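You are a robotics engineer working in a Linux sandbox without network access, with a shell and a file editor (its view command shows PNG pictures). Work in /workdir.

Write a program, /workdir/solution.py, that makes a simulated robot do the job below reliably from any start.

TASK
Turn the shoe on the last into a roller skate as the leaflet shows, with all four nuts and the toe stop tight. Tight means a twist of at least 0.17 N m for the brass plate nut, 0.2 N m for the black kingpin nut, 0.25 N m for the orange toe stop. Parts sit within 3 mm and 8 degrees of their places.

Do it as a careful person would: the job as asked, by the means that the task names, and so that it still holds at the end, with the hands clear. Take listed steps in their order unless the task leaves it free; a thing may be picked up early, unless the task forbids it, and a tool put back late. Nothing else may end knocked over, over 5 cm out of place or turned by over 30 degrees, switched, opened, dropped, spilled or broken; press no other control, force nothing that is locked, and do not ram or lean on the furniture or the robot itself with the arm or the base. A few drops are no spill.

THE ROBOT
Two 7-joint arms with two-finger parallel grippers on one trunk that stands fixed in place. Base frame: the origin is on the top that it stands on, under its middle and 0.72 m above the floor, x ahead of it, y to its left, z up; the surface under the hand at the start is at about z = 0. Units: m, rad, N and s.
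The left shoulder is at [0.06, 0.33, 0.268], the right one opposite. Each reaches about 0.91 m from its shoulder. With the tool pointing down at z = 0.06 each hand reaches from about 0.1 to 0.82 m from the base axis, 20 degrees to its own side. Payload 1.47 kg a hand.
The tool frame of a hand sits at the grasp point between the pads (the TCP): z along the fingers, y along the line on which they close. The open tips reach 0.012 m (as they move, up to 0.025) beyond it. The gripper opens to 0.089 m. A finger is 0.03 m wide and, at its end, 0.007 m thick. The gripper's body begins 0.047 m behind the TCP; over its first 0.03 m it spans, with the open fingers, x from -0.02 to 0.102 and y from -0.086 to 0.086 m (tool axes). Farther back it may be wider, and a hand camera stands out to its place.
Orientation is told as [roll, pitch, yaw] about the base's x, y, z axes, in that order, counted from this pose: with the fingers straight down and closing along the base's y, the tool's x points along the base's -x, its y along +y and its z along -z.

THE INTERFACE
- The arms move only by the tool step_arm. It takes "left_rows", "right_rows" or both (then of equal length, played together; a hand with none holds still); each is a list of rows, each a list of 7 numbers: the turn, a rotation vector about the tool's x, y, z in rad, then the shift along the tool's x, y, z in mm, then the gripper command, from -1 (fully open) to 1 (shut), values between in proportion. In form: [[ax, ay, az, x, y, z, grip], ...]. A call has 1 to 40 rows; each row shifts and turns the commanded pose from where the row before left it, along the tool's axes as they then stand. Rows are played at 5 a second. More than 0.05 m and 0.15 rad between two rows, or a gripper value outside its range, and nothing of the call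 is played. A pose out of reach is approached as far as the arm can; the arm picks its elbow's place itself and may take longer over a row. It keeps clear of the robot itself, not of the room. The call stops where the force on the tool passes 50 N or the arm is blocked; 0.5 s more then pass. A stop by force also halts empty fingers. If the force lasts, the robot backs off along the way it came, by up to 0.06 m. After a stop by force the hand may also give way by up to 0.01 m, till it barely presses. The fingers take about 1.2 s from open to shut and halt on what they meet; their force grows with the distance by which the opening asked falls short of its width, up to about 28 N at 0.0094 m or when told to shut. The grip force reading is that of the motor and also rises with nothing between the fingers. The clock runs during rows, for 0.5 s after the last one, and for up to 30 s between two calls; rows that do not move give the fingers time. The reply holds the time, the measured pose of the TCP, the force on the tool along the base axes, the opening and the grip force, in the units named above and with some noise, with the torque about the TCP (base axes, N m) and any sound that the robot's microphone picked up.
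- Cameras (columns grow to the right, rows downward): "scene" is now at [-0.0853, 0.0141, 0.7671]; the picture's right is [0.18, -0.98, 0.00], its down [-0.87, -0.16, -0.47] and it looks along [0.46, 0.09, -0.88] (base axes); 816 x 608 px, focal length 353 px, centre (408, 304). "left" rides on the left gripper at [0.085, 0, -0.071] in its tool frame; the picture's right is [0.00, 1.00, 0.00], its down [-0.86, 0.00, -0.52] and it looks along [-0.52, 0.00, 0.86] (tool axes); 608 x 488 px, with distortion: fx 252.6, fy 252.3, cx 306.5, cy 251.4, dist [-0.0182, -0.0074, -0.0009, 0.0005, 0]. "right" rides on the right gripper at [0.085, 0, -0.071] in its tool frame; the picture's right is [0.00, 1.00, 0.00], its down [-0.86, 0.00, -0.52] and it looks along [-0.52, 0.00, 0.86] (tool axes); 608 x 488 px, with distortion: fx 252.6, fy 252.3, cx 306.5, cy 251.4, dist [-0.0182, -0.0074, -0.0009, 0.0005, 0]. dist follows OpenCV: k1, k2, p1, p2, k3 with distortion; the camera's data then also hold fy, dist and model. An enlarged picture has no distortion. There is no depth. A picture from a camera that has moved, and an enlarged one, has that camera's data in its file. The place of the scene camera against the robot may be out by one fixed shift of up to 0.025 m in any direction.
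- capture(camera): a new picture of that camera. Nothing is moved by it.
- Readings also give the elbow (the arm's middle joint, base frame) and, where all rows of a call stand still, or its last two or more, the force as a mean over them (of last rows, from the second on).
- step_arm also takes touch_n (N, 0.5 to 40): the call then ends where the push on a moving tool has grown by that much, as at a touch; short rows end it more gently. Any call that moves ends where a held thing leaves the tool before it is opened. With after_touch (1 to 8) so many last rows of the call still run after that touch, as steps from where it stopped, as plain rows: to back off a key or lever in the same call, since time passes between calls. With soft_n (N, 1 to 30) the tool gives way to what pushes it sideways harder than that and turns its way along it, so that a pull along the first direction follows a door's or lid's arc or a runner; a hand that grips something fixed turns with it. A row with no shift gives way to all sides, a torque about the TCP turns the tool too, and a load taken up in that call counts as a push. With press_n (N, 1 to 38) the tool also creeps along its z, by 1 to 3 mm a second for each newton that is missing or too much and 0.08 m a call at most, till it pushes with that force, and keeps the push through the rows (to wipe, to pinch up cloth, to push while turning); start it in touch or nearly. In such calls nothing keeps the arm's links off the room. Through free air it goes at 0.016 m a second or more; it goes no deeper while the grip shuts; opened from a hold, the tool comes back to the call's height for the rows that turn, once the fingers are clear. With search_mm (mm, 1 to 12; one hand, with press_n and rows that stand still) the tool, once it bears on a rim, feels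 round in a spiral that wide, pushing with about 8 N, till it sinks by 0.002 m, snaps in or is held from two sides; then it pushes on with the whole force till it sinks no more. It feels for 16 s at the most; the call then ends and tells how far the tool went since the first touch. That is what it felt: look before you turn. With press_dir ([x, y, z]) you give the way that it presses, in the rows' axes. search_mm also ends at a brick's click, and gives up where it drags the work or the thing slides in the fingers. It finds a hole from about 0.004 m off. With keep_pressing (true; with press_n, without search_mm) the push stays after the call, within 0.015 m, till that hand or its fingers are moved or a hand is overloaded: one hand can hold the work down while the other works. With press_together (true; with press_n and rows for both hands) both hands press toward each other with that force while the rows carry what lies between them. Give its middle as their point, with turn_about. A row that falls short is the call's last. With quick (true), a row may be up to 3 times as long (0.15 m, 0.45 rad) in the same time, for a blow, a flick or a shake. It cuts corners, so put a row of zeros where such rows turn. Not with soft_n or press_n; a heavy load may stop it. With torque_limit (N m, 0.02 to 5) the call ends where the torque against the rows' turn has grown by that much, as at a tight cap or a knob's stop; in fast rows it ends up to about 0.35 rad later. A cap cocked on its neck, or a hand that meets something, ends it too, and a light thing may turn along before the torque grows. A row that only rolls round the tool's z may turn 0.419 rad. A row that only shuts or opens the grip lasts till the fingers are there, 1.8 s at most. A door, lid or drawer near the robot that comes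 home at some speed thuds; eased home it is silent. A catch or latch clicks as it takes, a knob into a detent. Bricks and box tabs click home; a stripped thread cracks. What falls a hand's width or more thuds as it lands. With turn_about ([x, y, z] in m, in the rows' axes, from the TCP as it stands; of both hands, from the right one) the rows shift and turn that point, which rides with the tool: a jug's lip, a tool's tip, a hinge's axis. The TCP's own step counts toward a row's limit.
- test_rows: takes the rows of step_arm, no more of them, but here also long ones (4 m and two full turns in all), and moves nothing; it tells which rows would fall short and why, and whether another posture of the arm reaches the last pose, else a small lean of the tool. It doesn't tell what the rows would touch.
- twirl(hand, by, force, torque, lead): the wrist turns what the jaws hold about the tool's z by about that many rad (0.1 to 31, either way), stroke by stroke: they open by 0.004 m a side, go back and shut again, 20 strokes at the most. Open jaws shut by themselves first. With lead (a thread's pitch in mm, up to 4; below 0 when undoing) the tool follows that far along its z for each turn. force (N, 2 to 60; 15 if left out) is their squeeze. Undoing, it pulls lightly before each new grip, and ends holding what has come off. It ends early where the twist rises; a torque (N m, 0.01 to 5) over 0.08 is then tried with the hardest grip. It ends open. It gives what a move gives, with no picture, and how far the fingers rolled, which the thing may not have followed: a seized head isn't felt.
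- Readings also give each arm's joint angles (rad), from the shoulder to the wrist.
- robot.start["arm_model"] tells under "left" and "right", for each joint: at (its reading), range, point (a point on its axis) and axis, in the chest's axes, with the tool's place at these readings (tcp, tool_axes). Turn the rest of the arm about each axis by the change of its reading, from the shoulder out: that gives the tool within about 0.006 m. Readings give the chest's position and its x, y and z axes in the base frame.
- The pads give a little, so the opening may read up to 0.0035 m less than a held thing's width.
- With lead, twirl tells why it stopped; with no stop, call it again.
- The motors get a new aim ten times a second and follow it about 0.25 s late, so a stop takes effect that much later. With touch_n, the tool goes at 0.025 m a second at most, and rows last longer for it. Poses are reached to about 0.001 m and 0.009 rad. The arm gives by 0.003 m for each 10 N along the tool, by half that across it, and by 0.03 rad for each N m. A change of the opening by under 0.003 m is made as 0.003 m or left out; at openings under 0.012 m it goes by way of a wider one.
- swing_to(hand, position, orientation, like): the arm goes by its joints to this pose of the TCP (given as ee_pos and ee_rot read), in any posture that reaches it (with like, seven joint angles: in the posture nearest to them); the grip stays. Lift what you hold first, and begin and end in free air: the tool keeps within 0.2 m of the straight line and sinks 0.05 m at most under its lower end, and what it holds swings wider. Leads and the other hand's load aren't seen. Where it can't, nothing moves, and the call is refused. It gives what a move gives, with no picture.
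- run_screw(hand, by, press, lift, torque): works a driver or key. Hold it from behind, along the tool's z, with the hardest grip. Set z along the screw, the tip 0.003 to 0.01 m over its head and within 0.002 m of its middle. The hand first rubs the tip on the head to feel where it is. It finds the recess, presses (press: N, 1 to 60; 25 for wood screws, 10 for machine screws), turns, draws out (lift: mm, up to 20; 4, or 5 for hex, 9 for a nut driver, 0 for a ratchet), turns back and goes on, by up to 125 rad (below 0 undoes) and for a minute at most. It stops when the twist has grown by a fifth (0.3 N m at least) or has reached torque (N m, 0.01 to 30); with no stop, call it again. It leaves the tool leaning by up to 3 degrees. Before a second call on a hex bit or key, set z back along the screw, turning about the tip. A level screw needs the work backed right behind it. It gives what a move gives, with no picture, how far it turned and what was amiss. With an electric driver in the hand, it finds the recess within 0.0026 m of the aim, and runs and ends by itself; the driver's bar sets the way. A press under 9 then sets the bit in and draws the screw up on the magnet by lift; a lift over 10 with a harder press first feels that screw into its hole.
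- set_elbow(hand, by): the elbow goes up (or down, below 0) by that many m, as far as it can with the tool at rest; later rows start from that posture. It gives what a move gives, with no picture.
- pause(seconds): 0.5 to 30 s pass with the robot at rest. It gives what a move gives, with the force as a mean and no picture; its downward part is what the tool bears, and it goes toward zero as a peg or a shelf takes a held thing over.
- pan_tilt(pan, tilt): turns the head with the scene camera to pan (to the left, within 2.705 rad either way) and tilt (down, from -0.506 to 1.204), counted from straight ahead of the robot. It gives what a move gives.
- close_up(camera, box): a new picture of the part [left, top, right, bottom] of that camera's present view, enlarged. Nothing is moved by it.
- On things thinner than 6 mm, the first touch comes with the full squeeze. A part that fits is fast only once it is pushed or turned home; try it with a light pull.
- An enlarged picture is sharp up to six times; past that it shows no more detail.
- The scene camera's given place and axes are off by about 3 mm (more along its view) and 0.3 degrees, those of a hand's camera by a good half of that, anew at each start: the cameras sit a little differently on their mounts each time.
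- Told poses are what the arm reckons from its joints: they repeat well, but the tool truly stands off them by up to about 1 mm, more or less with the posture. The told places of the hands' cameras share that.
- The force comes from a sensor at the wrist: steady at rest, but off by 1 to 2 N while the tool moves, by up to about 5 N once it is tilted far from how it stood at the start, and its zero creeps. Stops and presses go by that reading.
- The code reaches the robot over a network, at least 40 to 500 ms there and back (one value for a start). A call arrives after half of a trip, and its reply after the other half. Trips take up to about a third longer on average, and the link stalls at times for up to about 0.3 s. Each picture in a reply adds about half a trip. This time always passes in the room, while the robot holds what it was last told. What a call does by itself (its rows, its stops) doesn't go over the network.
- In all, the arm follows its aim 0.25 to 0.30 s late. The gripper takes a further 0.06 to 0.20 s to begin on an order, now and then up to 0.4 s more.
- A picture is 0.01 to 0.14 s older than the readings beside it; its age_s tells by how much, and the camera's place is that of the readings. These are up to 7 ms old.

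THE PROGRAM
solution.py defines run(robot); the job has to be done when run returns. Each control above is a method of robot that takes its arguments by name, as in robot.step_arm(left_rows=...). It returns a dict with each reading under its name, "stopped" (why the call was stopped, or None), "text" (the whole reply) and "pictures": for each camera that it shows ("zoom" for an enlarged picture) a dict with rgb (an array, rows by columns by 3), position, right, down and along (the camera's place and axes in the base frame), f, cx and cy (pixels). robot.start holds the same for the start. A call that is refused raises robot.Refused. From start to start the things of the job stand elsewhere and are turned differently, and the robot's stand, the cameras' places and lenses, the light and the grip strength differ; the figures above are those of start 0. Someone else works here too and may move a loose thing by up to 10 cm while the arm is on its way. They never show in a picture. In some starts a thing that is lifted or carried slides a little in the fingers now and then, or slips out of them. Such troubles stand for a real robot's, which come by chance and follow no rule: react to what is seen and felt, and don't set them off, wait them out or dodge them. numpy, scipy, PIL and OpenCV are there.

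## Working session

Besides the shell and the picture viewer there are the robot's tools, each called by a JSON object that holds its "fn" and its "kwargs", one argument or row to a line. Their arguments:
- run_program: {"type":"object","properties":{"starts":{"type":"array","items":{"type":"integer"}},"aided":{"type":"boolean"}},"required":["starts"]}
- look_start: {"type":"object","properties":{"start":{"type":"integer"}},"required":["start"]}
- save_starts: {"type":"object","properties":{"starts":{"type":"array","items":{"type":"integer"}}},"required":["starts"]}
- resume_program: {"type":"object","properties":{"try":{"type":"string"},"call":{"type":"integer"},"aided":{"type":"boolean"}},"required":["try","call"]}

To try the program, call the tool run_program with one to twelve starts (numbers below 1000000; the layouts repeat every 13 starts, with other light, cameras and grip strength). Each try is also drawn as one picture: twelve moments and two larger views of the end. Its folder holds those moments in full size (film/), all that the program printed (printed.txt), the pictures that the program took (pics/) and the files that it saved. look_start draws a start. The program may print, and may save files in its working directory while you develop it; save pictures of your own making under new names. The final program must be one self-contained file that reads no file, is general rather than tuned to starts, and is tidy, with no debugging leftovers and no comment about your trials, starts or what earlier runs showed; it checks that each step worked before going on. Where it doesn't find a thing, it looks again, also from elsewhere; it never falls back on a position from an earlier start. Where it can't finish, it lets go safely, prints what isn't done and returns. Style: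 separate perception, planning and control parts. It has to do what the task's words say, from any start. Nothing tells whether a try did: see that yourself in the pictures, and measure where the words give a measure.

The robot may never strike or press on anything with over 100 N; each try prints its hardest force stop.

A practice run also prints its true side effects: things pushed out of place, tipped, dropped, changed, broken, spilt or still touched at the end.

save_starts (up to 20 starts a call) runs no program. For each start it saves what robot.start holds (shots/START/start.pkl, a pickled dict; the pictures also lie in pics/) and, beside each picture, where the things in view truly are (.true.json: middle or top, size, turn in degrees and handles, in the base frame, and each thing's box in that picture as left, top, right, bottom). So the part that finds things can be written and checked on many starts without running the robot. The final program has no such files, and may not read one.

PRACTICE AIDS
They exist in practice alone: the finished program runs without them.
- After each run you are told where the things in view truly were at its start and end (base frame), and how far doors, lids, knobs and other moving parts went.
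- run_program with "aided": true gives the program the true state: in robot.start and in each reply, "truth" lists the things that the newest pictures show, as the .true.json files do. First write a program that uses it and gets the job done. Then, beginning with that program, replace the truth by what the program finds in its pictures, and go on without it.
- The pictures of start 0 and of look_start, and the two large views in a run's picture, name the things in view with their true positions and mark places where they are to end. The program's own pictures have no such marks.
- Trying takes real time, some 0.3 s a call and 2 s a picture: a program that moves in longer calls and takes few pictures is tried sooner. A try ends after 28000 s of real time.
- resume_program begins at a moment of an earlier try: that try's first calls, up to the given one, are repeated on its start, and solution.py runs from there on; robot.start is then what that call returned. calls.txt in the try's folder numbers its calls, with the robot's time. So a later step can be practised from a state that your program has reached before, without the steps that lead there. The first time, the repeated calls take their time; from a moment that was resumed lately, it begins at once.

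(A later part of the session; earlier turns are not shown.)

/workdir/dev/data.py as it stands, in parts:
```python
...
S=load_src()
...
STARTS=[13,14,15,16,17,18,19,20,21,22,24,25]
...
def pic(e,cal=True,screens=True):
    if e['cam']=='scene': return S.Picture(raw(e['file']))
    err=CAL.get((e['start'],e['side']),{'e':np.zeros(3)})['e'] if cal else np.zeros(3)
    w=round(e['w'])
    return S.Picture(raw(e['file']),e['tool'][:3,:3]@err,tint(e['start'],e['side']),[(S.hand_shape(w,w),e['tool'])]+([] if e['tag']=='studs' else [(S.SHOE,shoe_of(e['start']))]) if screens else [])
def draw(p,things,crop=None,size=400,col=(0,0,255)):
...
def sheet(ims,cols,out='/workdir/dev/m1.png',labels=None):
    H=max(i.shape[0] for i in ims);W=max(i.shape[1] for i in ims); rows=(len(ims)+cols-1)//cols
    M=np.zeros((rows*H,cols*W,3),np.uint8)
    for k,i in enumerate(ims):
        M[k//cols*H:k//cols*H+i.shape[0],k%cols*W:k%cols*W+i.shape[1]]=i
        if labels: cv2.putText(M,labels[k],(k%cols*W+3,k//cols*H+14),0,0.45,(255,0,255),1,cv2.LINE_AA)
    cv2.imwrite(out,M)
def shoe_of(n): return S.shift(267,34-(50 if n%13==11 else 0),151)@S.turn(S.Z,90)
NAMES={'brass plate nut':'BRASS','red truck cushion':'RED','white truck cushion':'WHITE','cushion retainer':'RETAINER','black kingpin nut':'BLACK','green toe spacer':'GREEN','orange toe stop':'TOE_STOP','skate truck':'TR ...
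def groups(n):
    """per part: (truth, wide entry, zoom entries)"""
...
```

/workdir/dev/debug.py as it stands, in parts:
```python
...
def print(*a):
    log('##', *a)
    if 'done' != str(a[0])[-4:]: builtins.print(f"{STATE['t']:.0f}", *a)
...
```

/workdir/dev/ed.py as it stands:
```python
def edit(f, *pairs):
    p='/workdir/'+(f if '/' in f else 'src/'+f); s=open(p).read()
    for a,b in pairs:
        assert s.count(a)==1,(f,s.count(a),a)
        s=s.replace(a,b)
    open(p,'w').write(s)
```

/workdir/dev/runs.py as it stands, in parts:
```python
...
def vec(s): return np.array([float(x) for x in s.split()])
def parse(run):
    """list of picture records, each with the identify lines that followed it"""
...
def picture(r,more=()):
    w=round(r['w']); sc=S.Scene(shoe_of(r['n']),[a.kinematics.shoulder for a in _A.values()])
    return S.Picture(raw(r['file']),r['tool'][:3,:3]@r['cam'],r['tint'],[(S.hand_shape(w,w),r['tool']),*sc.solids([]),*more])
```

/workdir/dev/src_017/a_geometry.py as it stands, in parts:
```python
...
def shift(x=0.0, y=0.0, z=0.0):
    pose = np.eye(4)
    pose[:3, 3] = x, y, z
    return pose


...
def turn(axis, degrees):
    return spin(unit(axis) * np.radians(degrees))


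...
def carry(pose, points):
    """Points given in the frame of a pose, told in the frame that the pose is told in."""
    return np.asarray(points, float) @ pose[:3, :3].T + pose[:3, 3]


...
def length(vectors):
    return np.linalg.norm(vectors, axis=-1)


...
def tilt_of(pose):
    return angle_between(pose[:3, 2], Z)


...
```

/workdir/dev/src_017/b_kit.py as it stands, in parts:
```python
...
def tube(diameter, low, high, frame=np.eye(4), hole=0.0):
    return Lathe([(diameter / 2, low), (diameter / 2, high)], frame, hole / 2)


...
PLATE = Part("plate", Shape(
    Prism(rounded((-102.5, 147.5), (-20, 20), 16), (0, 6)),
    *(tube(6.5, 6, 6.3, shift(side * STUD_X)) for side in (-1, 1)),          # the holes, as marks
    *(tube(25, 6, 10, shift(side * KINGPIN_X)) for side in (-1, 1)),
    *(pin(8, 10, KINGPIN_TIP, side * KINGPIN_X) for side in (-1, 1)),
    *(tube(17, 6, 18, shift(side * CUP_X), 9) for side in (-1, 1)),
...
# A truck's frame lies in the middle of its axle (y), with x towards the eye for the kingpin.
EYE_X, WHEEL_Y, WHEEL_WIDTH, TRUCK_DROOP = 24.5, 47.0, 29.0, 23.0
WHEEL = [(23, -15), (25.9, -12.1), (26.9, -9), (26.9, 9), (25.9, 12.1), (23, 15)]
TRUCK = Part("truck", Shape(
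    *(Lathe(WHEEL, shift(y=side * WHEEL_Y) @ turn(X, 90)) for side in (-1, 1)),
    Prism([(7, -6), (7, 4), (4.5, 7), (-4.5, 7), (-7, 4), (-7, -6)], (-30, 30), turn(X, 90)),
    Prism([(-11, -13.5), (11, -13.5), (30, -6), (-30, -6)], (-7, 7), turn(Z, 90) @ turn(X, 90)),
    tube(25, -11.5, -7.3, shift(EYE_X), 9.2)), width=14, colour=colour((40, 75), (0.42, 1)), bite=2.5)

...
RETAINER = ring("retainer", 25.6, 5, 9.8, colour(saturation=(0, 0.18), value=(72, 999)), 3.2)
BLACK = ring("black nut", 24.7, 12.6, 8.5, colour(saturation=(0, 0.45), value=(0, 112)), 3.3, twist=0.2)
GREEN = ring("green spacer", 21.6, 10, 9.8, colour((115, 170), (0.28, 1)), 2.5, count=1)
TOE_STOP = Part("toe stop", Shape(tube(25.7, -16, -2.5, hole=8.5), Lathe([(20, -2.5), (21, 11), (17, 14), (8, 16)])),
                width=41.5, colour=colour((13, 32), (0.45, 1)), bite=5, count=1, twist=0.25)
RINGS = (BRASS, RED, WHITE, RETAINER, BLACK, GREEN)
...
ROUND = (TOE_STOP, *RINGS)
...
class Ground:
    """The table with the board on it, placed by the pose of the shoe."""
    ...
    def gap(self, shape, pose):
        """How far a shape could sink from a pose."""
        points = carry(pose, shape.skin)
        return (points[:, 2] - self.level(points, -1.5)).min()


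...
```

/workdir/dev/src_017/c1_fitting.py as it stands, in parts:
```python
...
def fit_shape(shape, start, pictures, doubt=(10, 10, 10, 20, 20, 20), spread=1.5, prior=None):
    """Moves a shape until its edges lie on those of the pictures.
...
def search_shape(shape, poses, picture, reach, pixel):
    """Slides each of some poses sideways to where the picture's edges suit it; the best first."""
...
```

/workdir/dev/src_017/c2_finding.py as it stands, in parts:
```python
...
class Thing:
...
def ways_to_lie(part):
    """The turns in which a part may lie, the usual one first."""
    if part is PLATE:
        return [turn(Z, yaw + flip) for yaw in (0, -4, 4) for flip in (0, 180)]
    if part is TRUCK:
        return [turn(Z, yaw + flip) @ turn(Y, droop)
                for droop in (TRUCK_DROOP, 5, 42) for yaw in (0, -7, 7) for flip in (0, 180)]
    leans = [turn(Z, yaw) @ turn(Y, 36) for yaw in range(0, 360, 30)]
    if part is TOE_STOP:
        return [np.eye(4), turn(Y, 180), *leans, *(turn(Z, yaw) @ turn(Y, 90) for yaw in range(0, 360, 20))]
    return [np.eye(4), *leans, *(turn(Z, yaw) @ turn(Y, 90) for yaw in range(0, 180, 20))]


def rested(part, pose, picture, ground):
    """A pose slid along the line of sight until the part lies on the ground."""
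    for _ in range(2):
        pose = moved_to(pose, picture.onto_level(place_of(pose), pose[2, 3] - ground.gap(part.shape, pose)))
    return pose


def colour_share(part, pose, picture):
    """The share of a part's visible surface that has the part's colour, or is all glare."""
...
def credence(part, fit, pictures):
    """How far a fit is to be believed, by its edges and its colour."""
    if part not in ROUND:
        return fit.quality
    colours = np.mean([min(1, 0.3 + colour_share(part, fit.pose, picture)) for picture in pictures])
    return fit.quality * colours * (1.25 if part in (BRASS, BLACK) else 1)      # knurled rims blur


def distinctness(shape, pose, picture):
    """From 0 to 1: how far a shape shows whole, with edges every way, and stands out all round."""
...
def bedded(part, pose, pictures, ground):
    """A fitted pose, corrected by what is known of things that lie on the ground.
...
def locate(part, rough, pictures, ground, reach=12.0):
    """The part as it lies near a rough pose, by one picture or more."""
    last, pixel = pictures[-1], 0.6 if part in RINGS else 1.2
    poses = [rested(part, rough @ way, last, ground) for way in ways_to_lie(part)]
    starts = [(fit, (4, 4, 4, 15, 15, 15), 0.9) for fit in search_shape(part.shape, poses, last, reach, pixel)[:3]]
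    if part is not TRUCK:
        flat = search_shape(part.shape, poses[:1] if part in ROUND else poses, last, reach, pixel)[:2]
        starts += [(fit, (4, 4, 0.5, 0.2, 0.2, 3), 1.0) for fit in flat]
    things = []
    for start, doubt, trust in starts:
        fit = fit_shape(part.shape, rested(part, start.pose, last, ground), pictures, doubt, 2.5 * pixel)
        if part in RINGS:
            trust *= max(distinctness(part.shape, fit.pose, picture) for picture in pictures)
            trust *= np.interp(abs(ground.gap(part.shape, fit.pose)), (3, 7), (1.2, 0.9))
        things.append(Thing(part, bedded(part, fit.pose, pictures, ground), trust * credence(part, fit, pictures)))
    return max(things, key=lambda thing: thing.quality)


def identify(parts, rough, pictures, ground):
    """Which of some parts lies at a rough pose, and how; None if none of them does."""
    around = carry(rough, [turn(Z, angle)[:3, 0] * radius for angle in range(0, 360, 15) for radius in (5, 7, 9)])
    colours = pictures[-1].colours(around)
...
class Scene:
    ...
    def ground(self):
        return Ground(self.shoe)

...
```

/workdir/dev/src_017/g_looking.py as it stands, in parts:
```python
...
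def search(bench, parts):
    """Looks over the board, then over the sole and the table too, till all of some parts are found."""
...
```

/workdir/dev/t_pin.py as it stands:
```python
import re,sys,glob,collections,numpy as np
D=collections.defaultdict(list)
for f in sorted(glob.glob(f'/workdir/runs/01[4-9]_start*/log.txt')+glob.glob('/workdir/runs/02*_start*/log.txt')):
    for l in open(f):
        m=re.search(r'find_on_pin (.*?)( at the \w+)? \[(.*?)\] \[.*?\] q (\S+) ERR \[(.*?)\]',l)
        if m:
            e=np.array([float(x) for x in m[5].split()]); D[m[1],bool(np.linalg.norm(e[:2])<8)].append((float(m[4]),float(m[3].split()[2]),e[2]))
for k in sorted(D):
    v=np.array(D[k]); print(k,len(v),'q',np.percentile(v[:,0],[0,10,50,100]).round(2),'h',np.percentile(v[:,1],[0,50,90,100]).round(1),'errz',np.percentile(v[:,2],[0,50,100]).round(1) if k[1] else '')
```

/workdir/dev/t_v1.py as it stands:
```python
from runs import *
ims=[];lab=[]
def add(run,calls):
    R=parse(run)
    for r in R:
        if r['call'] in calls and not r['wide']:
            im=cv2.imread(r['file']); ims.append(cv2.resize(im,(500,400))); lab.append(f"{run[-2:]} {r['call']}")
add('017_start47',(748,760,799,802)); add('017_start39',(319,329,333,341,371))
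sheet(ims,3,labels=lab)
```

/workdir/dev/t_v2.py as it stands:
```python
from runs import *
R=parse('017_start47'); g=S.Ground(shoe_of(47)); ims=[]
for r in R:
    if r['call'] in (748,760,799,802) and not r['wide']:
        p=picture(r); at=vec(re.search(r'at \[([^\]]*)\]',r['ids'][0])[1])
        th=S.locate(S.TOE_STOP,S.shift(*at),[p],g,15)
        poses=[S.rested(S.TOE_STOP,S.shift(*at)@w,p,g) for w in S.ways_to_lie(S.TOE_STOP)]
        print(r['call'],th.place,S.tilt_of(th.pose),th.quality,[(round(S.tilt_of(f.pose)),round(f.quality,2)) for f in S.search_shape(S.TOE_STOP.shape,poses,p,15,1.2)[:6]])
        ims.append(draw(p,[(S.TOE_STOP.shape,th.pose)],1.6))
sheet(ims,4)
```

```bash
cd /workdir/dev; python3 t_pin.py; grep -n "##" ../runs/017_start39/log.txt | head -30; sed -n '/^\[30[0-9] /,/^\[335 /p' ../runs/017_start39/log.txt | cut -c1-230 | head -70
```

```text
('black nut', False) 7 q [0.02 0.08 0.2  0.26] h [-1.   0.4  2.6  5.7] errz 
('black nut', True) 26 q [0.7  0.86 0.94 1.07] h [0.2 1.  1.5 8.7] errz [-0.1  0.7  1.4]
('brass nut', False) 21 q [0.03 0.04 0.08 0.18] h [-2.  -0.8  0.9 14.7] errz 
('brass nut', True) 51 q [0.34 0.57 0.77 0.82] h [-1.1  0.   0.7  1. ] errz [-0.8  0.7  1.8]
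('green spacer', True) 12 q [0.5  0.55 0.66 0.69] h [-1.7 -0.6  0.5  0.6] errz [-1.9 -0.8  0.4]
('plate', True) 24 q [0.81 0.82 0.86 0.9 ] h [-0.6 -0.1  0.2  0.3] errz [-0.2  0.5  0.9]
('red cushion', False) 2 q [0.11 0.11 0.12 0.12] h [-1.2 -0.8 -0.4 -0.3] errz 
('red cushion', True) 34 q [0.91 0.93 0.95 1.01] h [-0.7  0.1  0.6  1.5] errz [-1.3 -0.5  0.5]
('retainer', True) 26 q [0.77 0.78 0.85 0.92] h [-0.7  0.   0.5  0.6] errz [-1.  -0.3  0.3]
('toe stop', False) 33 q [0.04 0.04 0.08 0.13] h [-1.1  0.9  4.6  9.3] errz 
('toe stop', True) 9 q [0.35 0.61 0.86 0.9 ] h [-1.3  0.9  1.2  1.4] errz [-0.8  1.4  1.9]
('truck', False) 10 q [0.15 0.15 0.16 0.18] h [ 0. 14. 23. 31.] errz 
('truck', True) 35 q [0.45 0.67 0.76 0.81] h [-0.2  0.3  2.1  9.8] errz [-1.   0.   0.6]
('white cushion', False) 2 q [0.17 0.18 0.23 0.28] h [0.2 2.2 3.8 4.2] errz 
('white cushion', True) 37 q [0.06 0.1  0.79 1.02] h [-1.   0.4  1.  18.6] errz [-1.9 -0.5 46.4]
139:[89 120] ## plate: done
211:[153 270] ## brass nut at the heel: done
292:[224 439] ## brass nut at the toe: done
321:[246 470] ## red cushion at the heel: done
349:[267 504] ## red cushion at the toe: done
378:[289 539] ## truck at the heel: done
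404:[308 565] ## truck at the toe: the truck left the fingers
466:[349 626] ## truck at the toe: there is no place for the truck
505:[379 672] ## truck at the toe: the fingers met something on their way to the truck
530:[397 695] ## truck at the toe: the fingers met something on their way to the truck
1241:[806 1124] ## truck at the toe: the fingers met something on their way to the truck
1870:[1173 1518] ## truck at the toe: the fingers met something on their way to the truck
2511:[1543 1890] ## truck at the toe: the fingers met something on their way to the truck
2512:[1543 1890] ## Stopped: the truck at the toe could not be fitted.
2513:[1543 1890] ## Not done: truck at the toe, white cushion at the heel, white cushion at the toe, retainer at the heel, retainer at the toe, black nut at the heel, black nut at the toe, green spacer, toe stop.
[301 552]   . step_ r 3  [ 459.2 -329.8   96. ] [-21.   7.   1.] F [0.6 0.  0.5] Tz -0.01 w 25.7 j7 -2.69 
[302 554]   . step_ r 4 tou7 [ 456.3 -342.    66.9] [-21.   6.   1.] F [0.4 0.3 0.4] Tz -0.01 w 25.7 j7 -2.66 
[303 556]   . step_ r 5 tou4 [ 454.9 -346.8   55.3] [-21.   6.   1.] F [0.2 0.2 0.5] Tz 0.0 w 25.7 j7 -2.65 
[304 557]   . step_ r 1  [ 454.9 -346.8   55.1] [-21.   6.   1.] F [0.3 0.3 0.5] Tz -0.01 w 14.0 j7 -2.65 
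[305 558]   . step_ r 2 tou15 [ 454.7 -346.1   70.4] [-21.   6.   1.] F [ 0.2  0.1 -2.2] Tz 0.0 w 14.0 j7 -2.67 
[306 560]   . step_ r 3  [ 454.6 -346.6  114.9] [-21.   6.   1.] F [ 0.3  0.  -2. ] Tz -0.01 w 14.0 j7 -2.75 
[307 561]   . swing r 0  [ 454.7 -347.5  319.8] [ -0.   0. -25.] F [ 0.7  0.2 -1.3] Tz 0.0 w 14.0 j7 -2.75 
[308 565]   . swing r 0  [401.8 -33.9 297.4] [   0.   -0. -121.] F [-0.7  0.7  0.6] Tz 0.01 w 0.0 j7 -0.33 stopped (right hand): the held thing left the tool; the commanded pose is now the measured heard: thud
[308 565] ## truck at the toe: the truck left the fingers
[309 568]   . swing r 0  [267.5  54.5 260.7] [  0.   0. 180.] F [ 0.6 -0.4  0.7] Tz 0.01 w 0.0 j7 1.07 
[310 568]   . capture 
[311 572]   . swing r 0  [267.8  54.7 261.1] [ 0.  0. -0.] F [ 0.3 -0.3  0.6] Tz 0.0 w 0.0 j7 -2.06 
[312 572]   . capture 
[312 572] measure_plate [-1.1 -0.1  0. ] -0.36 cpu 0.3
[313 576]   . swing r 0  [267.1 115.4 276.2] [  0.  -0. -90.] F [ 0.5 -0.5  0.6] Tz 0.01 w 0.0 j7 -0.42 
[314 576]   . close_up [142, 92, 471, 356]
[314 576] find_on_pin truck at the toe [-0.5 -0.4 22.1] [-0.3 -0.7  0.1] q 0.17 ERR [ -0.2 154.7  22.1] true tilt 0 yaw -90.0 cpu 0.8
[315 581]   . swing r 0  [267.5 115.1 275.8] [ 0. -0. 90.] F [ 0.7 -0.3  0.7] Tz 0.0 w 0.0 j7 2.71 
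[316 581]   . close_up [141, 91, 471, 357]
[316 581] find_on_pin truck at the toe [ 0.6 -0.   8.1] [-0.1  0.9  0.2] q 0.15 ERR [  0.2 153.6   8. ] true tilt 0 yaw -90.0 cpu 0.8
[317 584]   . swing r 0  [ 334.5 -202.9  278.6] [-0.  0. 40.] F [ 0.4 -0.1  1.1] Tz 0.01 w 0.0 j7 2.86 
[318 584]   . capture 
[319 584]   . close_up [324, 233, 428, 316]
[319 584] identify 1 at [384.7 -18.1  20. ] x1 -> truck [372.2 -39.9  38.2] tilt 8 hd -40 q 0.46 ERR [ 6.  -6.1 -0.4] true tilt 173 yaw -40.0 cpu 0.4
[320 584]   . close_up [343, 229, 446, 312]
[320 584] identify 4 at [360.7   3.9  20. ] x1 -> retainer [364.9   1.9  15.6] tilt 10 hd -0 q 0.41 ERR [  77.9 -367.1   -5.4] true tilt 0 yaw 90.0 cpu 0.6
[321 584]   . close_up [324, 175, 428, 257]
[321 584] identify 4 at [316.7 -90.1  20. ] x1 -> None cpu 0.3
[322 584]   . close_up [312, 232, 415, 315]
[322 584] identify 4 at [396.7 -30.1  20. ] x1 -> None cpu 0.6
[323 584]   . close_up [308, 176, 411, 259]
[323 584] identify 4 at [ 332.7 -106.1   20. ] x1 -> None cpu 0.6
[323 584] search 10 known; missing [] cpu 3.5
[324 591]   . swing r 0  [389.  -11.5 177.3] [ 0.  0. 60.] F [ 0.5 -0.2  0.7] Tz 0.01 w 0.0 j7 2.86 
[325 591]   . capture 
[326 591]   . close_up [174, 0, 503, 263]
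[326 591] identify 1 at [ 312.7 -112.1   20. ] x1 -> None cpu 0.4
[327 591]   . close_up [283, 157, 387, 240]
[327 591] identify 4 at [364.9   1.9  15.6] x1 -> retainer [356.5 -16.4  25.4] tilt 19 hd -61 q 0.36 ERR [  69.5 -385.4    4.4] true tilt 0 yaw 90.0 cpu 0.7
[328 591]   . close_up [278, 112, 381, 195]
[328 591] identify 4 at [350.7 -38.1  20. ] x1 -> None cpu 0.3
[329 591]   . close_up [195, 58, 436, 251]
[329 591] identify 1 at [372.2 -39.9  38.2] x1 -> truck [373.  -39.7  38.1] tilt 12 hd 140 q 0.41 ERR [-0.7  0.4 -0.9] true tilt 173 yaw -40.0 cpu 0.4
[329 591] best_grasp R truck c 7.7 at [405.1  -5.1  72.8] tilt 4 lean 15 held [-0.  47.  34.9] op 41 cpu 0.2
[329 591] best_grasp L truck c 8.0 at [405.1  -5.1  72.8] tilt 4 lean 15 held [-0.  47.  34.9] op 41 cpu 0.2
[330 597]   . step_ r 1  [388.9 -11.6 177.1] [ 0.  0. 60.] F [ 0.6 -0.2  0.8] Tz 0.01 w 41.0 j7 2.86 
[331 598]   . swing r 0  [389.3 -11.9 320.3] [ 0. -0. 60.] F [ 0.5 -0.2  0.8] Tz 0.01 w 41.0 j7 2.86 
[332 601]   . swing r 0  [409.9  -9.2 173. ] [  0.  -3. 140.] F [ 0.3 -0.5  1. ] Tz 0.0 w 41.0 j7 1.38 
[333 601]   . close_up [277, 128, 464, 277]
[333 601] identify 1 at [373.  -39.7  38.1] x2 -> truck [373.1 -39.7  37.9] tilt 20 hd -40 q 0.39 ERR [ 6.6 -5.7 -1.8] true tilt 173 yaw -40.0 cpu 0.6
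[333 601] best_grasp R truck c 4.5 at [370.  -55.4  58.7] tilt 20 lean 0 held [-14.    0.   22.2] op 26 cpu 0.1
[334 603]   . step_ r 1  [409.8  -9.1 173. ] [  0.  -3. 140.] F [ 0.5 -0.1  1. ] Tz 0.0 w 26.1 j7 1.39 
[335 605]   . swing r 0  [409.4  -9.3 320.2] [  0.  -0. 143.] F [0.5 0.  0.7] Tz 0.0 w 26.1 j7 1.38 
```

```bash
cd /workdir/dev; python3 t_v1.py; cat data.py
```

```text
"""offline access to the data set"""
import glob,json,cv2,numpy as np,types,sys,time,pickle,os
def load_src():
    S=types.ModuleType('S'); sys.modules['S']=S
    for f in sorted(glob.glob('/workdir/src/*.py')): exec(compile(open(f).read(),f,'exec'),S.__dict__)
    return S
S=load_src()
def raw(f):
    d=json.load(open(f[:-4]+'.json')); d['rgb']=cv2.imread(f)[...,::-1].copy(); return d
STARTS=[13,14,15,16,17,18,19,20,21,22,24,25]
def entries(n):
    m=json.load(open(f'/workdir/runs/013_start{n}/meta.json'))
    fs=sorted(f for f in glob.glob(f'/workdir/runs/013_start{n}/pics/*.png') if not f.split('/')[-1].startswith('000'))
    assert len(fs)==len(m)
    for e,f in zip(m,fs): e['file']=f; e['tool']=np.array(e['tool']); e['start']=n
    return m
CAL=pickle.load(open('/workdir/dev/cal.pkl','rb')) if os.path.exists('/workdir/dev/cal.pkl') else {}
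TINT={}
def tint(n,side):
    if (n,side) not in TINT: TINT[n,side]=1.0; TINT[n,side]=S.board_tint(pic([e for e in entries(n) if e['side']==side and e['tag']=='shoe'][0]),S.Ground(shoe_of(n)))
    return TINT[n,side]
def pic(e,cal=True,screens=True):
    if e['cam']=='scene': return S.Picture(raw(e['file']))
    err=CAL.get((e['start'],e['side']),{'e':np.zeros(3)})['e'] if cal else np.zeros(3)
    w=round(e['w'])
    return S.Picture(raw(e['file']),e['tool'][:3,:3]@err,tint(e['start'],e['side']),[(S.hand_shape(w,w),e['tool'])]+([] if e['tag']=='studs' else [(S.SHOE,shoe_of(e['start']))]) if screens else [])
def draw(p,things,crop=None,size=400,col=(0,0,255)):
    im=np.clip(p.rgb[...,::-1],0,255).astype(np.uint8).copy()
    uv=[p.project(S.carry(T,p.edges_of(sh,T)[0])) for sh,T in things]
    al=np.concatenate(uv) if uv else np.zeros((0,2))
    if crop and len(al):
        c=(al.min(0)+al.max(0))/2; h=(al.max(0)-al.min(0)).max()/2*crop
        k=size/(2*h); M=np.array([[k,0,size/2-k*c[0]],[0,k,size/2-k*c[1]]]); im=cv2.warpAffine(im,M,(size,size),flags=cv2.INTER_CUBIC); al=al@M[:,:2].T+M[:,2]
    for u in al: cv2.circle(im,(int(u[0]*8),int(u[1]*8)),7,col,-1,cv2.LINE_AA,3)
    return im
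def sheet(ims,cols,out='/workdir/dev/m1.png',labels=None):
    H=max(i.shape[0] for i in ims);W=max(i.shape[1] for i in ims); rows=(len(ims)+cols-1)//cols
    M=np.zeros((rows*H,cols*W,3),np.uint8)
    for k,i in enumerate(ims):
        M[k//cols*H:k//cols*H+i.shape[0],k%cols*W:k%cols*W+i.shape[1]]=i
        if labels: cv2.putText(M,labels[k],(k%cols*W+3,k//cols*H+14),0,0.45,(255,0,255),1,cv2.LINE_AA)
    cv2.imwrite(out,M)
def shoe_of(n): return S.shift(267,34-(50 if n%13==11 else 0),151)@S.turn(S.Z,90)
NAMES={'brass plate nut':'BRASS','red truck cushion':'RED','white truck cushion':'WHITE','cushion retainer':'RETAINER','black kingpin nut':'BLACK','green toe spacer':'GREEN','orange toe stop':'TOE_STOP','skate truck':'TRUCK','blue skate plate':'PLATE'}
def groups(n):
    """per part: (truth, wide entry, zoom entries)"""
    out=[]
    for e in entries(n):
        if e['tag'] in NAMES:
            if e['cam']!='zoom': out.append([None,e,[]])
            else: out[-1][2].append(e)
    for g in out:
        e=g[2][0]; p=pic(e)
        c=[t for t in e['truth'] if t['name']==e['tag']]
        if c: g[0]=min(c,key=lambda t:np.linalg.norm(p.project(np.array(t['centre'])*1000)-p.size/2))
    return [g for g in out if g[0] is not None and np.linalg.norm(pic(g[2][0]).project(np.array(g[0]['centre'])*1000)-(304,244))<200]
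```

View /workdir/dev/m1.png

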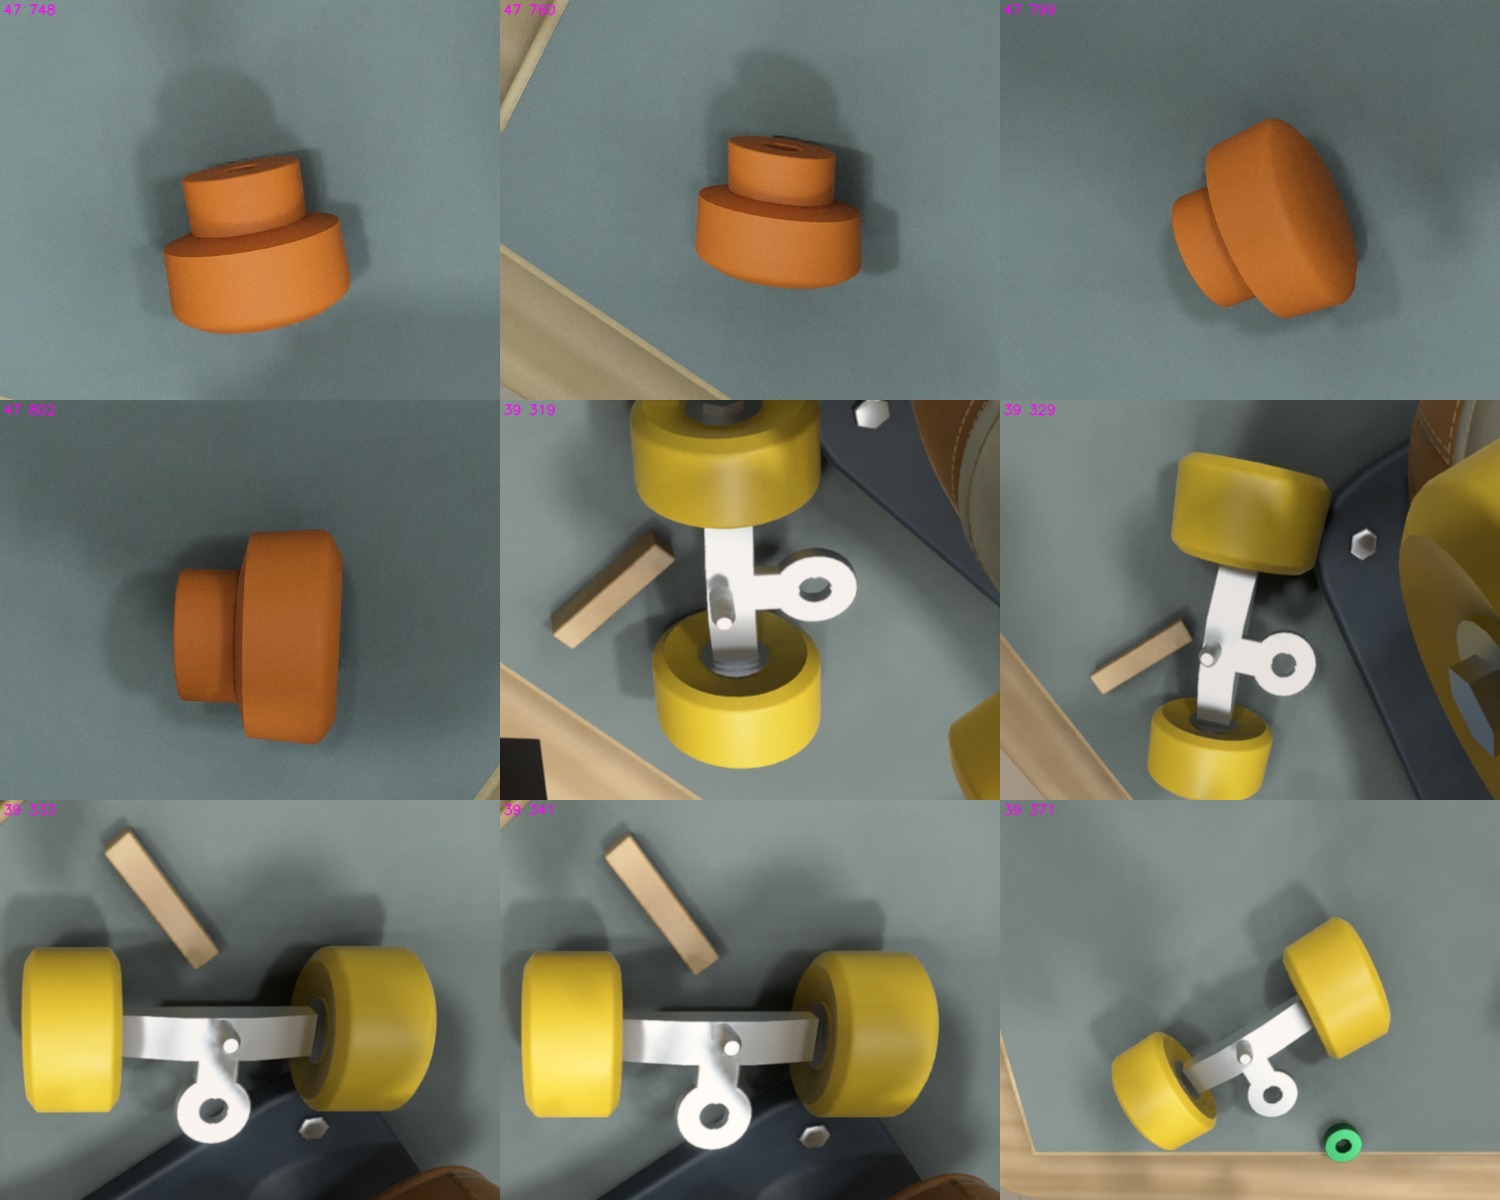

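```bash
cd /workdir/dev; sed -n '/^\[336 /,/^\[372 /p' ../runs/017_start39/log.txt | cut -c1-260 | grep -v "close_up\|capture" | head -60
```

```text
[336 607]   . swing r 0  [397.  -77.7 152.3] [21.  0. 50.] F [ 0.6 -0.3  1.2] Tz 0.0 w 26.1 j7 2.53 
[337 607] identify 1 at [373.1 -39.7  37.9] x2 -> truck [372.7 -39.6  38.2] tilt 13 hd 140 q 0.37 ERR [-1.   0.5 -0.9] true tilt 173 yaw -40.0 cpu 0.6
[337 607] best_grasp R truck c 10.1 at [404.   -4.2  72.8] tilt 2 lean 15 held [-0.  47.  34.9] op 41 cpu 0.2
[338 609]   . step_ r 1  [397.  -77.5 152.5] [21.  0. 50.] F [ 0.6 -0.4  1.2] Tz 0.0 w 41.0 j7 2.53 
[339 611]   . swing r 0  [397.5 -77.8 320. ] [-0.  0. 72.] F [ 0.5 -0.2  0.7] Tz 0.0 w 41.0 j7 2.52 
[340 613]   . swing r 0  [406.6  -5.6 172.1] [  0.  -2. 140.] F [ 0.6 -0.1  0.9] Tz 0.01 w 41.0 j7 1.43 
[341 613] identify 1 at [372.7 -39.6  38.2] x2 -> truck [373.  -39.8  38. ] tilt 11 hd 140 q 0.39 ERR [-0.8  0.4 -0.9] true tilt 173 yaw -40.0 cpu 0.6
[341 613] best_grasp R truck c 7.5 at [405.2  -5.4  72.8] tilt 4 lean 15 held [-0.  47.  34.9] op 41 cpu 0.1
[343 616]   . step_ r 3  [408.   -7.5 118. ] [  0.  -4. 140.] F [ 0.3 -0.2  1. ] Tz 0.0 w 41.0 j7 1.35 
[344 618]   . step_ r 4 tou7 [406.1  -5.9  87.2] [  0.  -4. 140.] F [ 0.6 -0.3  1. ] Tz 0.0 w 41.0 j7 1.35 
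[345 619]   . step_ r 5 tou4 [405.5  -5.9  72.7] [  0.  -4. 140.] F [ 0.5 -0.3  1.2] Tz 0.01 w 41.0 j7 1.35 
[346 621]   . step_ r 1  [405.5  -5.9  72.6] [  0.  -4. 140.] F [1.  0.2 1.2] Tz 0.01 w 30.0 j7 1.35 
[347 622]   . step_ r 2 tou15 [405.5  -5.6  87.6] [  0.  -4. 140.] F [ 0.7 -0.2 -1.3] Tz 0.0 w 30.0 j7 1.35 
[348 624]   . step_ r 3  [405.5  -5.5 133.3] [  0.  -4. 140.] F [ 0.6 -0.3 -1.4] Tz 0.0 w 30.0 j7 1.36 
[349 626]   . step_ r 7  [405.8  -5.6 272.7] [  0.  -4. 140.] F [ 0.6 -0.5 -1.1] Tz 0.01 w 30.0 j7 1.4 
[349 626] ## truck at the toe: there is no place for the truck
[350 630]   . step_ r 2  [405.8  -5.  303. ] [  0.  -4. 140.] F [ 0.7 -0.3 -1.5] Tz 0.0 w 30.0 j7 1.41 
[351 633]   . swing r 0  [ 419.3 -272.7  320.2] [-0.  0. 26.] F [ 0.5 -0.1 -1.4] Tz 0.01 w 30.0 j7 2.84 
[352 634]   . swing r 0  [ 418.9 -272.   132.3] [-0.  8. 30.] F [ 0.5 -0.3 -1.3] Tz 0.0 w 30.0 j7 2.84 
[354 637]   . step_ r 5 tou7 [ 418.7 -272.6   86. ] [-0.  8. 30.] F [ 0.6 -0.2 -1.2] Tz 0.0 w 30.0 j7 2.85 
[355 639]   . step_ r 6 tou4 [ 419.3 -271.6   74.2] [-0.  8. 30.] F [ 0.6 -0.1 -1.5] Tz 0.0 w 30.0 j7 2.85 STOP 6 (right hand): touch; the 
[356 640]   . step_ r 1  [ 419.4 -271.6   74.2] [-0.  8. 30.] F [ 0.5 -0.1  0.8] Tz -0.01 w 40.6 j7 2.85 
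[357 642]   . step_ r 4  [ 425.4 -268.3  124. ] [-0.  8. 30.] F [ 0.7 -0.1  0.7] Tz -0.01 w 40.6 j7 2.84 
[358 643]   . swing r 0  [ 425.5 -268.7  320.5] [-0. -0. 27.] F [ 0.5 -0.2  1. ] Tz 0.0 w 40.6 j7 2.83 
[359 646]   . swing r 0  [266.8  55.1 260.4] [  0.   0. 180.] F [ 0.7 -0.1  0.7] Tz 0.0 w 40.6 j7 1.08 
[361 651]   . swing r 0  [267.2  54.4 261.1] [ 0.  0. -0.] F [0.4 0.1 0.9] Tz 0.0 w 40.6 j7 -2.06 
[362 651] measure_plate [-1.2 -0.2  0. ] -0.45 cpu 0.4
[363 653]   . swing r 0  [266.7  54.1 320.6] [ 0. -0. -0.] F [ 0.5 -0.1  0.7] Tz 0.0 w 40.6 j7 -2.05 
[364 655]   . swing r 0  [ 424.9 -233.1  178.3] [0. 0. 0.] F [0.4 0.1 0.9] Tz 0.01 w 40.6 j7 -2.88 
[366 655] identify 1 at [ 346.7 -148.1   20. ] x1 -> None cpu 0.4
[367 655] identify 4 at [ 424.7 -218.1   20. ] x1 -> None cpu 0.8
[368 655] identify 4 at [ 400.7 -204.1   20. ] x1 -> None cpu 0.5
[369 655] identify 4 at [ 368.7 -216.1   20. ] x1 -> None cpu 0.5
[370 655] identify 4 at [ 422.7 -242.1   20. ] x1 -> None cpu 0.5
[371 655] identify 1 at [ 392.1 -233.1   39.6] x1 -> truck [ 390.9 -234.6   38.4] tilt 6 hd -150 q 0.42 ERR [-8.4 -5.2  0.8] true tilt 172 yaw -150.0 cpu 0.4
[371 655] best_grasp R truck c 0.7 at [ 395.9 -248.2   60.3] tilt 6 lean 0 held [14.  -0.  22.2] op 26 cpu 0.1
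[372 662]   . step_ r 1  [ 424.9 -233.1  178.2] [0. 0. 0.] F [ 0.5 -0.1  0.7] Tz 0.0 w 25.7 j7 -2.88 
```

```bash
cd /workdir/dev; python3 t_v2.py; cat t_plan.py; cat fake.py; ls
```

```text
748 [ 395.9 -295.4   31.5] 40.87540533824631 0.3475386730042479 [(0, np.float32(0.83)), (36, np.float32(0.83)), (36, np.float32(0.82)), (36, np.float32(0.82)), (36, np.float32(0.8)), (36, np.float32(0.79))]
760 [ 397.6 -293.1   27. ] 0.0 0.28358916266051903 [(0, np.float32(0.83)), (36, np.float32(0.82)), (36, np.float32(0.82)), (36, np.float32(0.82)), (36, np.float32(0.8)), (36, np.float32(0.79))]
799 [ 397.8 -293.4   28.8] 8.695679762407002 0.3808032650835431 [(0, np.float32(0.85)), (36, np.float32(0.85)), (36, np.float32(0.84)), (36, np.float32(0.81)), (36, np.float32(0.81)), (36, np.float32(0.79))]
802 [ 398.6 -293.4   27. ] 0.0 0.22503651725676202 [(0, np.float32(0.76)), (36, np.float32(0.76)), (36, np.float32(0.74)), (36, np.float32(0.74)), (36, np.float32(0.73)), (36, np.float32(0.71))]
from data import *
from fake import Fake
np.set_printoptions(precision=1,suppress=True,linewidth=190)
F='/workdir/dev/poses.pkl'
if not os.path.exists(F):
    P={}
    for n in STARTS:
        g=S.Ground(shoe_of(n)); P[n]=[]
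        for t,w,zs in groups(n):
            part=getattr(S,NAMES[t['name']]); c=np.array(t['centre'])*1000
            rough=S.shift(*c)@S.turn(S.Z,0 if part in S.ROUND else t['yaw'])
            th=S.locate(part,rough,[pic(e) for e in zs],g)
            P[n].append((NAMES[t['name']],th.pose,th.quality))
    pickle.dump(P,open(F,'wb'))
P=pickle.load(open(F,'rb'))
only=[int(a) for a in sys.argv[1:]] or STARTS
for n in only:
    r=Fake(S,n%13); arms=[S.Arm(r,s) for s in ('left','right')]
    sc=S.Scene(shoe_of(n),[a.kinematics.shoulder for a in arms]); sc.loose=[S.Thing(getattr(S,k),T,q) for k,T,q in P[n]]
    print('LAYOUT',n%13,len(sc.loose))
    for seat in S.LEAFLET:
        if not sc.lying(seat.part): sc.fitted.append(seat); continue
        th=sc.lying(seat.part)[0]; out=[]; t0=time.time()
        for a in sorted(arms,key=lambda a:abs(a.kinematics.shoulder[1]-th.place[1])):
            room=S.Room(a.kinematics,sc.ground,sc.solids([x for x in sc.loose if x is not th])+[(arms[a is arms[0]].parked,np.eye(4))])
            q=a.kinematics.raised(a.kinematics.posture(S.shift(*th.place[:2],320)@S.DOWN) if 0 else S.parking(a.kinematics),320)
            g=S.best_grasp(room,th,seat,sc.place_for(seat),q)
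            if g is None: out.append(a.side+' none'); continue
            s=next(S.seatings(room,seat,sc.place_for(seat),g.load,q),None)
            d='direct' if s else 'put' if next(S.put_downs(room,g.load,th.place),None) else 'STUCK'
            hand=S.hand_shape(round(g.load.width),round(g.opening))
            out.append(f"{a.side[0]} c{g.cost:.1f} tilt{S.tilt_of(g.tool@S.DOWN):.0f} lean{S.tilt_of(S.inverse(g.load.pose)@S.DOWN):.0f} at{g.load.place} op{g.opening:.0f} sw{g.ready[2]:.1f} gap{room.clearance(hand.solids,g.tool):.1f} {d}"+(f" sg{room.clearance(S.hand_shape(round(th.part.width),round(th.part.width+6)).solids,s[0]):.1f}" if s else ''))
            if g.cost<5: break
        if len(out)>1 or S.tilt_of(th.pose)>1 and th.part is not S.TRUCK or g.cost>4: print(' ',seat.name[:14],th.place,f'{S.tilt_of(th.pose):.0f}',' | '.join(out),f'{time.time()-t0:.1f}s')
        sc.loose.remove(th); sc.fitted.append(seat)
"""kinematic stand-in for dry runs"""
import pickle,json,glob,numpy as np,copy
from scipy.spatial.transform import Rotation as Rot
class Fake:
    class Refused(Exception): pass
    def __init__(s,S,n):
        s.S=S; s.start=pickle.load(open(f'/workdir/shots/{n}/start.pkl','rb')); th={}
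        for f in glob.glob(f'/workdir/shots/{n}/pics/*.true.json'):
            for t in json.load(open(f))['things']: th[t['name'],tuple(t['centre'])]=t
        s.start['truth']=list(th.values()); s.r=dict(s.start)
        s.k={a:S.Arm(s,a).kinematics for a in ('left','right')}
    def set(s,a,q):
        T=s.k[a].forward(q)[0]; s.r=dict(s.r); s.r[a+'_joint angles']=list(q); s.r[a+'_ee_pos']=list(T[:3,3]/1000); s.r[a+'_ee_rot']=list(Rot.from_matrix((T@s.S.DOWN)[:3,:3]).as_euler('xyz')); s.r['t']+=2; return s.r
    def swing_to(s,hand,position,orientation,like): return s.set(hand,np.array(like))
    def step_arm(s,**k): return s.r
    def test_rows(s,**k): return s.r
    def capture(s,camera): return s.r
    def close_up(s,camera,box): r=dict(s.r); r['pictures']={'zoom':r['pictures'][camera]}; return r
base.py
build.sh
cal.pkl
col.pkl
collect.py
cred.npy
cred.pkl
data.py
debug.py
e1.py
e2.py
e3.py
e4.py
e5.py
e6.py
e7.py
e8.py
ed.py
fake.py
grid.py
kin.py
leaf.py
leaflet.png
leaflet_s.png
lib.py
m1.png
m2.png
montage.py
poses.pkl
recs015.pkl
runs.py
src_015
src_017
t_col.py
t_col2.py
t_col3.py
t_cred.py
t_cred2.py
t_cred3.py
t_dims.py
t_dims2.py
t_dims3.py
t_dims4.py
t_dims5.py
t_find.py
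t_find2.py
t_hand.py
t_id.py
t_id2.py
t_k.py
t_lower.py
t_patch.py
t_pin.py
t_plan.py
t_ref.py
t_sole.py
t_studs.py
t_tight.py
t_tight2.py
t_top.py
t_truck.py
t_v1.py
t_v2.py
t_v3.py
t_why.py
tri.py
v1.png
v2.png
x_probe.py
x_short.py
```

```bash
cd /workdir/dev; cat > /tmp/e1.py <<'EOF'
import sys; sys.path.insert(0,'/workdir/dev')
from ed import edit
edit('b_kit.py',
('''    tube(25, -11.5, -7.3, shift(EYE_X), 9.2)), width=14''','''    tube(7, -26, -13.5, shift(PIVOT_X)),
    tube(25, -11.5, -7.3, shift(EYE_X), 9.2)), width=14'''),
('''EYE_X, WHEEL_Y, WHEEL_WIDTH, TRUCK_DROOP = 24.5, 47.0, 29.0, 23.0''','''# On the ground it rolls until the eye droops onto it, but may stay at any other angle.
EYE_X, PIVOT_X, WHEEL_Y, WHEEL_WIDTH, TRUCK_DROOP = 24.5, -3.5, 47.0, 29.0, 23.0'''),
('value=(0, 112)), 3.3','value=(0, 88)), 3.3'))
edit('c2_finding.py',
('''    """The turns in which a part may lie, the usual one first."""
    if part is PLATE:
        return [turn(Z, yaw + flip) for yaw in (0, -4, 4) for flip in (0, 180)]
    if part is TRUCK:
        return [turn(Z, yaw + flip) @ turn(Y, droop)
                for droop in (TRUCK_DROOP, 5, 42) for yaw in (0, -7, 7) for flip in (0, 180)]
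    leans = [turn(Z, yaw) @ turn(Y, 36) for yaw in range(0, 360, 30)]
    if part is TOE_STOP:
        return [np.eye(4), turn(Y, 180), *leans, *(turn(Z, yaw) @ turn(Y, 90) for yaw in range(0, 360, 20))]
    return [np.eye(4), *leans, *(turn(Z, yaw) @ turn(Y, 90) for yaw in range(0, 180, 20))]
''','''    """Groups of turns in which a part may lie, as (turns, whether they lie dead flat, how many of
    them are worth fitting, how far they are trusted)."""
    def turns(tilts, yaws):
        return [turn(Z, yaw) @ turn(Y, tilt) for tilt in tilts for yaw in yaws]

    if part is PLATE:
        level = turns([0], (0, -4, 4, 180, 176, 184))
        return [(level, True, 2, 1.0), (level, False, 3, 0.9)]
    if part is TRUCK:
        return [(turns((TRUCK_DROOP, 5, 42), (0, -7, 7, 180, 173, 187)), False, 3, 0.9),
                *((turns((droop, droop - 22), (-3, 3, 177, 183)), False, 2, 0.85) for droop in range(-20, -220, -45))]
    upright, leaning = turns([0], [0]), turns([36], range(0, 360, 30))
    if part is TOE_STOP:
        return [(upright, True, 1, 1.0), (turns([180], [0]), True, 1, 1.0), (upright + leaning, False, 2, 0.9),
                (turns([144], range(0, 360, 30)), False, 1, 0.9), (turns([85], range(0, 360, 15)), False, 3, 0.9)]
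    return [(upright, True, 1, 1.0), (upright + leaning + turns([90], range(0, 180, 20)), False, 3, 0.9)]
'''),
('''    poses = [rested(part, rough @ way, last, ground) for way in ways_to_lie(part)]
    starts = [(fit, (4, 4, 4, 15, 15, 15), 0.9) for fit in search_shape(part.shape, poses, last, reach, pixel)[:3]]
    if part is not TRUCK:
        flat = search_shape(part.shape, poses[:1] if part in ROUND else poses, last, reach, pixel)[:2]
        starts += [(fit, (4, 4, 0.5, 0.2, 0.2, 3), 1.0) for fit in flat]
    things = []
    for start, doubt, trust in starts:
        fit = fit_shape(part.shape, rested(part, start.pose, last, ground), pictures, doubt, 2.5 * pixel)
        if part in RINGS:
            trust *= max(distinctness(part.shape, fit.pose, picture) for picture in pictures)
            trust *= np.interp(abs(ground.gap(part.shape, fit.pose)), (3, 7), (1.2, 0.9))
        things.append(Thing(part, bedded(part, fit.pose, pictures, ground), trust * credence(part, fit, pictures)))
    return max(things, key=lambda thing: thing.quality)
''','''    things = []
    for turns, flat, count, trust in ways_to_lie(part):
        poses = [rested(part, rough @ way, last, ground) for way in turns]
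        doubt = (4, 4, 0.5, 0.2, 0.2, 3) if flat else (4, 4, 4, 15, 15, 15)
        for start in search_shape(part.shape, poses, last, reach, pixel)[:count]:
            fit = fit_shape(part.shape, rested(part, start.pose, last, ground), pictures, doubt, 2.5 * pixel)
            quality = trust * credence(part, fit, pictures)
            if part in RINGS:
                quality *= max(distinctness(part.shape, fit.pose, picture) for picture in pictures)
                quality *= np.interp(abs(ground.gap(part.shape, fit.pose)), (3, 7), (1.2, 0.9))
            things.append(Thing(part, bedded(part, fit.pose, pictures, ground), quality))
    return max(things, key=lambda thing: thing.quality)
'''),
('min(1, 0.3 + colour_share(part, fit.pose, picture))','min(1, 0.1 + 1.4 * colour_share(part, fit.pose, picture))'))
EOF
python3 /tmp/e1.py
cat > t_v2.py <<'EOF'
from runs import *
ims=[];lab=[]
def droop(T):
    return np.degrees(np.arctan2(-T[2,0],T[2,2]))
for run,n,part,calls in (('017_start47',47,S.TOE_STOP,(748,760,799,802)),('017_start39',39,S.TRUCK,(319,329,333,337,341,371,376))):
  R=parse(run); g=S.Ground(shoe_of(n))
  for r in R:
    if r['call'] in calls and not r['wide']:
        p=picture(r); at=vec(re.search(r'at \[([^\]]*)\]',r['ids'][0])[1]); t=time.time()
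        yaw=0 if part is S.TOE_STOP else float(re.search(r'yaw (\S+)',r['ids'][0])[1])
        th=S.locate(part,S.shift(*at)@S.turn(S.Z,yaw+3),[p],g,15)
        print(r['call'],th.place,f'tilt {S.tilt_of(th.pose):.0f} droop {droop(th.pose):.0f} q {th.quality:.2f} t {time.time()-t:.1f}')
        ims.append(draw(p,[(part.shape,th.pose)],1.3))
sheet(ims,4)
EOF
python3 t_v2.py
```

```text
748 [ 396.6 -294.7   31.1] tilt 86 droop 86 q 0.57 t 0.3
760 [ 396.9 -295.2   31.1] tilt 86 droop 86 q 0.53 t 0.3
799 [ 396.6 -294.6   31.1] tilt 84 droop 84 q 0.57 t 0.3
802 [ 396.2 -295.1   31.1] tilt 86 droop 86 q 0.53 t 0.3
319 [372.2 -40.1  38.1] tilt 171 droop -171 q 0.53 t 1.3
329 [373.  -39.8  38.1] tilt 170 droop -170 q 0.56 t 0.9
333 [373.2 -39.7  38. ] tilt 169 droop -169 q 0.57 t 1.0
337 [372.6 -39.9  38.1] tilt 170 droop -170 q 0.54 t 1.0
341 [373.2 -39.9  38. ] tilt 169 droop -169 q 0.57 t 0.9
371 [ 390.9 -234.6   38.3] tilt 177 droop 177 q 0.56 t 1.0
```

```bash
cd /workdir/dev; cat > t_reg.py <<'EOF'
from runs import *
import collections, multiprocessing as mp
def droop(T): return np.degrees(np.arctan2(-T[2,0],T[2,2]))
def one(n):
    g=S.Ground(shoe_of(n)); out=[]
    for t,w,zs in groups(n):
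        part=getattr(S,NAMES[t['name']]); c=np.array(t['centre'])*1000
        rough=S.shift(*c)@S.shift(3,-2,0)@S.turn(S.Z,0 if part in S.ROUND else t['yaw']+3)
        for pics in ([zs[0]],[zs[-1]],zs):
            th=S.identify(S.RINGS if part in S.RINGS else [part],rough,[pic(e) for e in pics],g)
            if th is None or th.part is not part: out.append((part.name,0,99,99,n,t['tilt'])); continue
            cc=S.carry(th.pose,(22.5,0,28.5) if part is S.PLATE else (5,0,0) if part is S.TRUCK else (0,0,0))
            ti=S.tilt_of(th.pose)
            out.append((part.name,th.quality,S.length((cc-c)[:2]),abs(ti-t['tilt']),n,t['tilt']))
    return out
with mp.Pool(2) as p: R=sum(p.map(one,STARTS),[])
D=collections.defaultdict(list)
for r in R: D[r[0]].append(r[1:])
for k,v in D.items():
    v=np.array(v); print(k,len(v),'q',np.percentile(v[:,0],[0,5,50]).round(2).tolist(),'xy',np.percentile(v[:,1],[50,95,100]).round(1),'tilt',np.percentile(v[:,2],[50,95,100]).round(0),[tuple(x.round(1).tolist()) for x in v if x[2]>10 or x[1]>4][:8])
EOF
OMP_NUM_THREADS=1 python3 t_reg.py
```

```text
plate 36 q [0.0, 0.3, 0.45] xy [ 1.6 38.3 99. ] tilt [ 0. 25. 99.] [(0.4, 14.0, 0.0, 14.0, 0.0), (0.4, 13.2, 0.0, 14.0, 0.0), (0.4, 14.2, 0.0, 15.0, 0.0), (0.0, 99.0, 99.0, 15.0, 0.0), (0.4, 14.2, 0.1, 18.0, 0.0), (0.4, 13.7, 0.0, 18.0, 0.0), (0.4, 18.0, 0.0, 20.0, 0.0), (0.4, 15.5, 0.1, 20.0, 0.0)]
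white cushion 72 q [0.41, 0.72, 1.01] xy [0.9 1.7 2.5] tilt [0. 0. 1.] []
brass nut 72 q [0.77, 0.82, 0.96] xy [1.1 1.7 5.1] tilt [0. 1. 3.] [(0.9, 5.1, 2.2, 15.0, 90.0)]
black nut 72 q [0.58, 0.63, 0.75] xy [0.9 1.7 3.4] tilt [ 0.  0. 23.] [(0.6, 1.1, 16.2, 22.0, 0.0), (0.7, 2.5, 16.2, 24.0, 0.0), (0.6, 3.4, 22.6, 25.0, 0.0)]
retainer 72 q [0.45, 0.62, 0.85] xy [1.  1.4 1.8] tilt [0. 0. 0.] []
red cushion 72 q [0.0, 0.67, 0.92] xy [ 0.9  1.5 99. ] tilt [ 0.  1. 99.] [(0.0, 99.0, 99.0, 13.0, 41.0), (0.0, 99.0, 99.0, 13.0, 41.0)]
truck 72 q [0.41, 0.59, 0.69] xy [0.7 1.3 2.9] tilt [1. 2. 2.] []
toe stop 36 q [0.74, 0.76, 0.82] xy [0.5 1.4 1.7] tilt [0. 0. 0.] []
green spacer 36 q [0.54, 0.7, 0.88] xy [0.6 1.  1.2] tilt [0. 0. 0.] []
```

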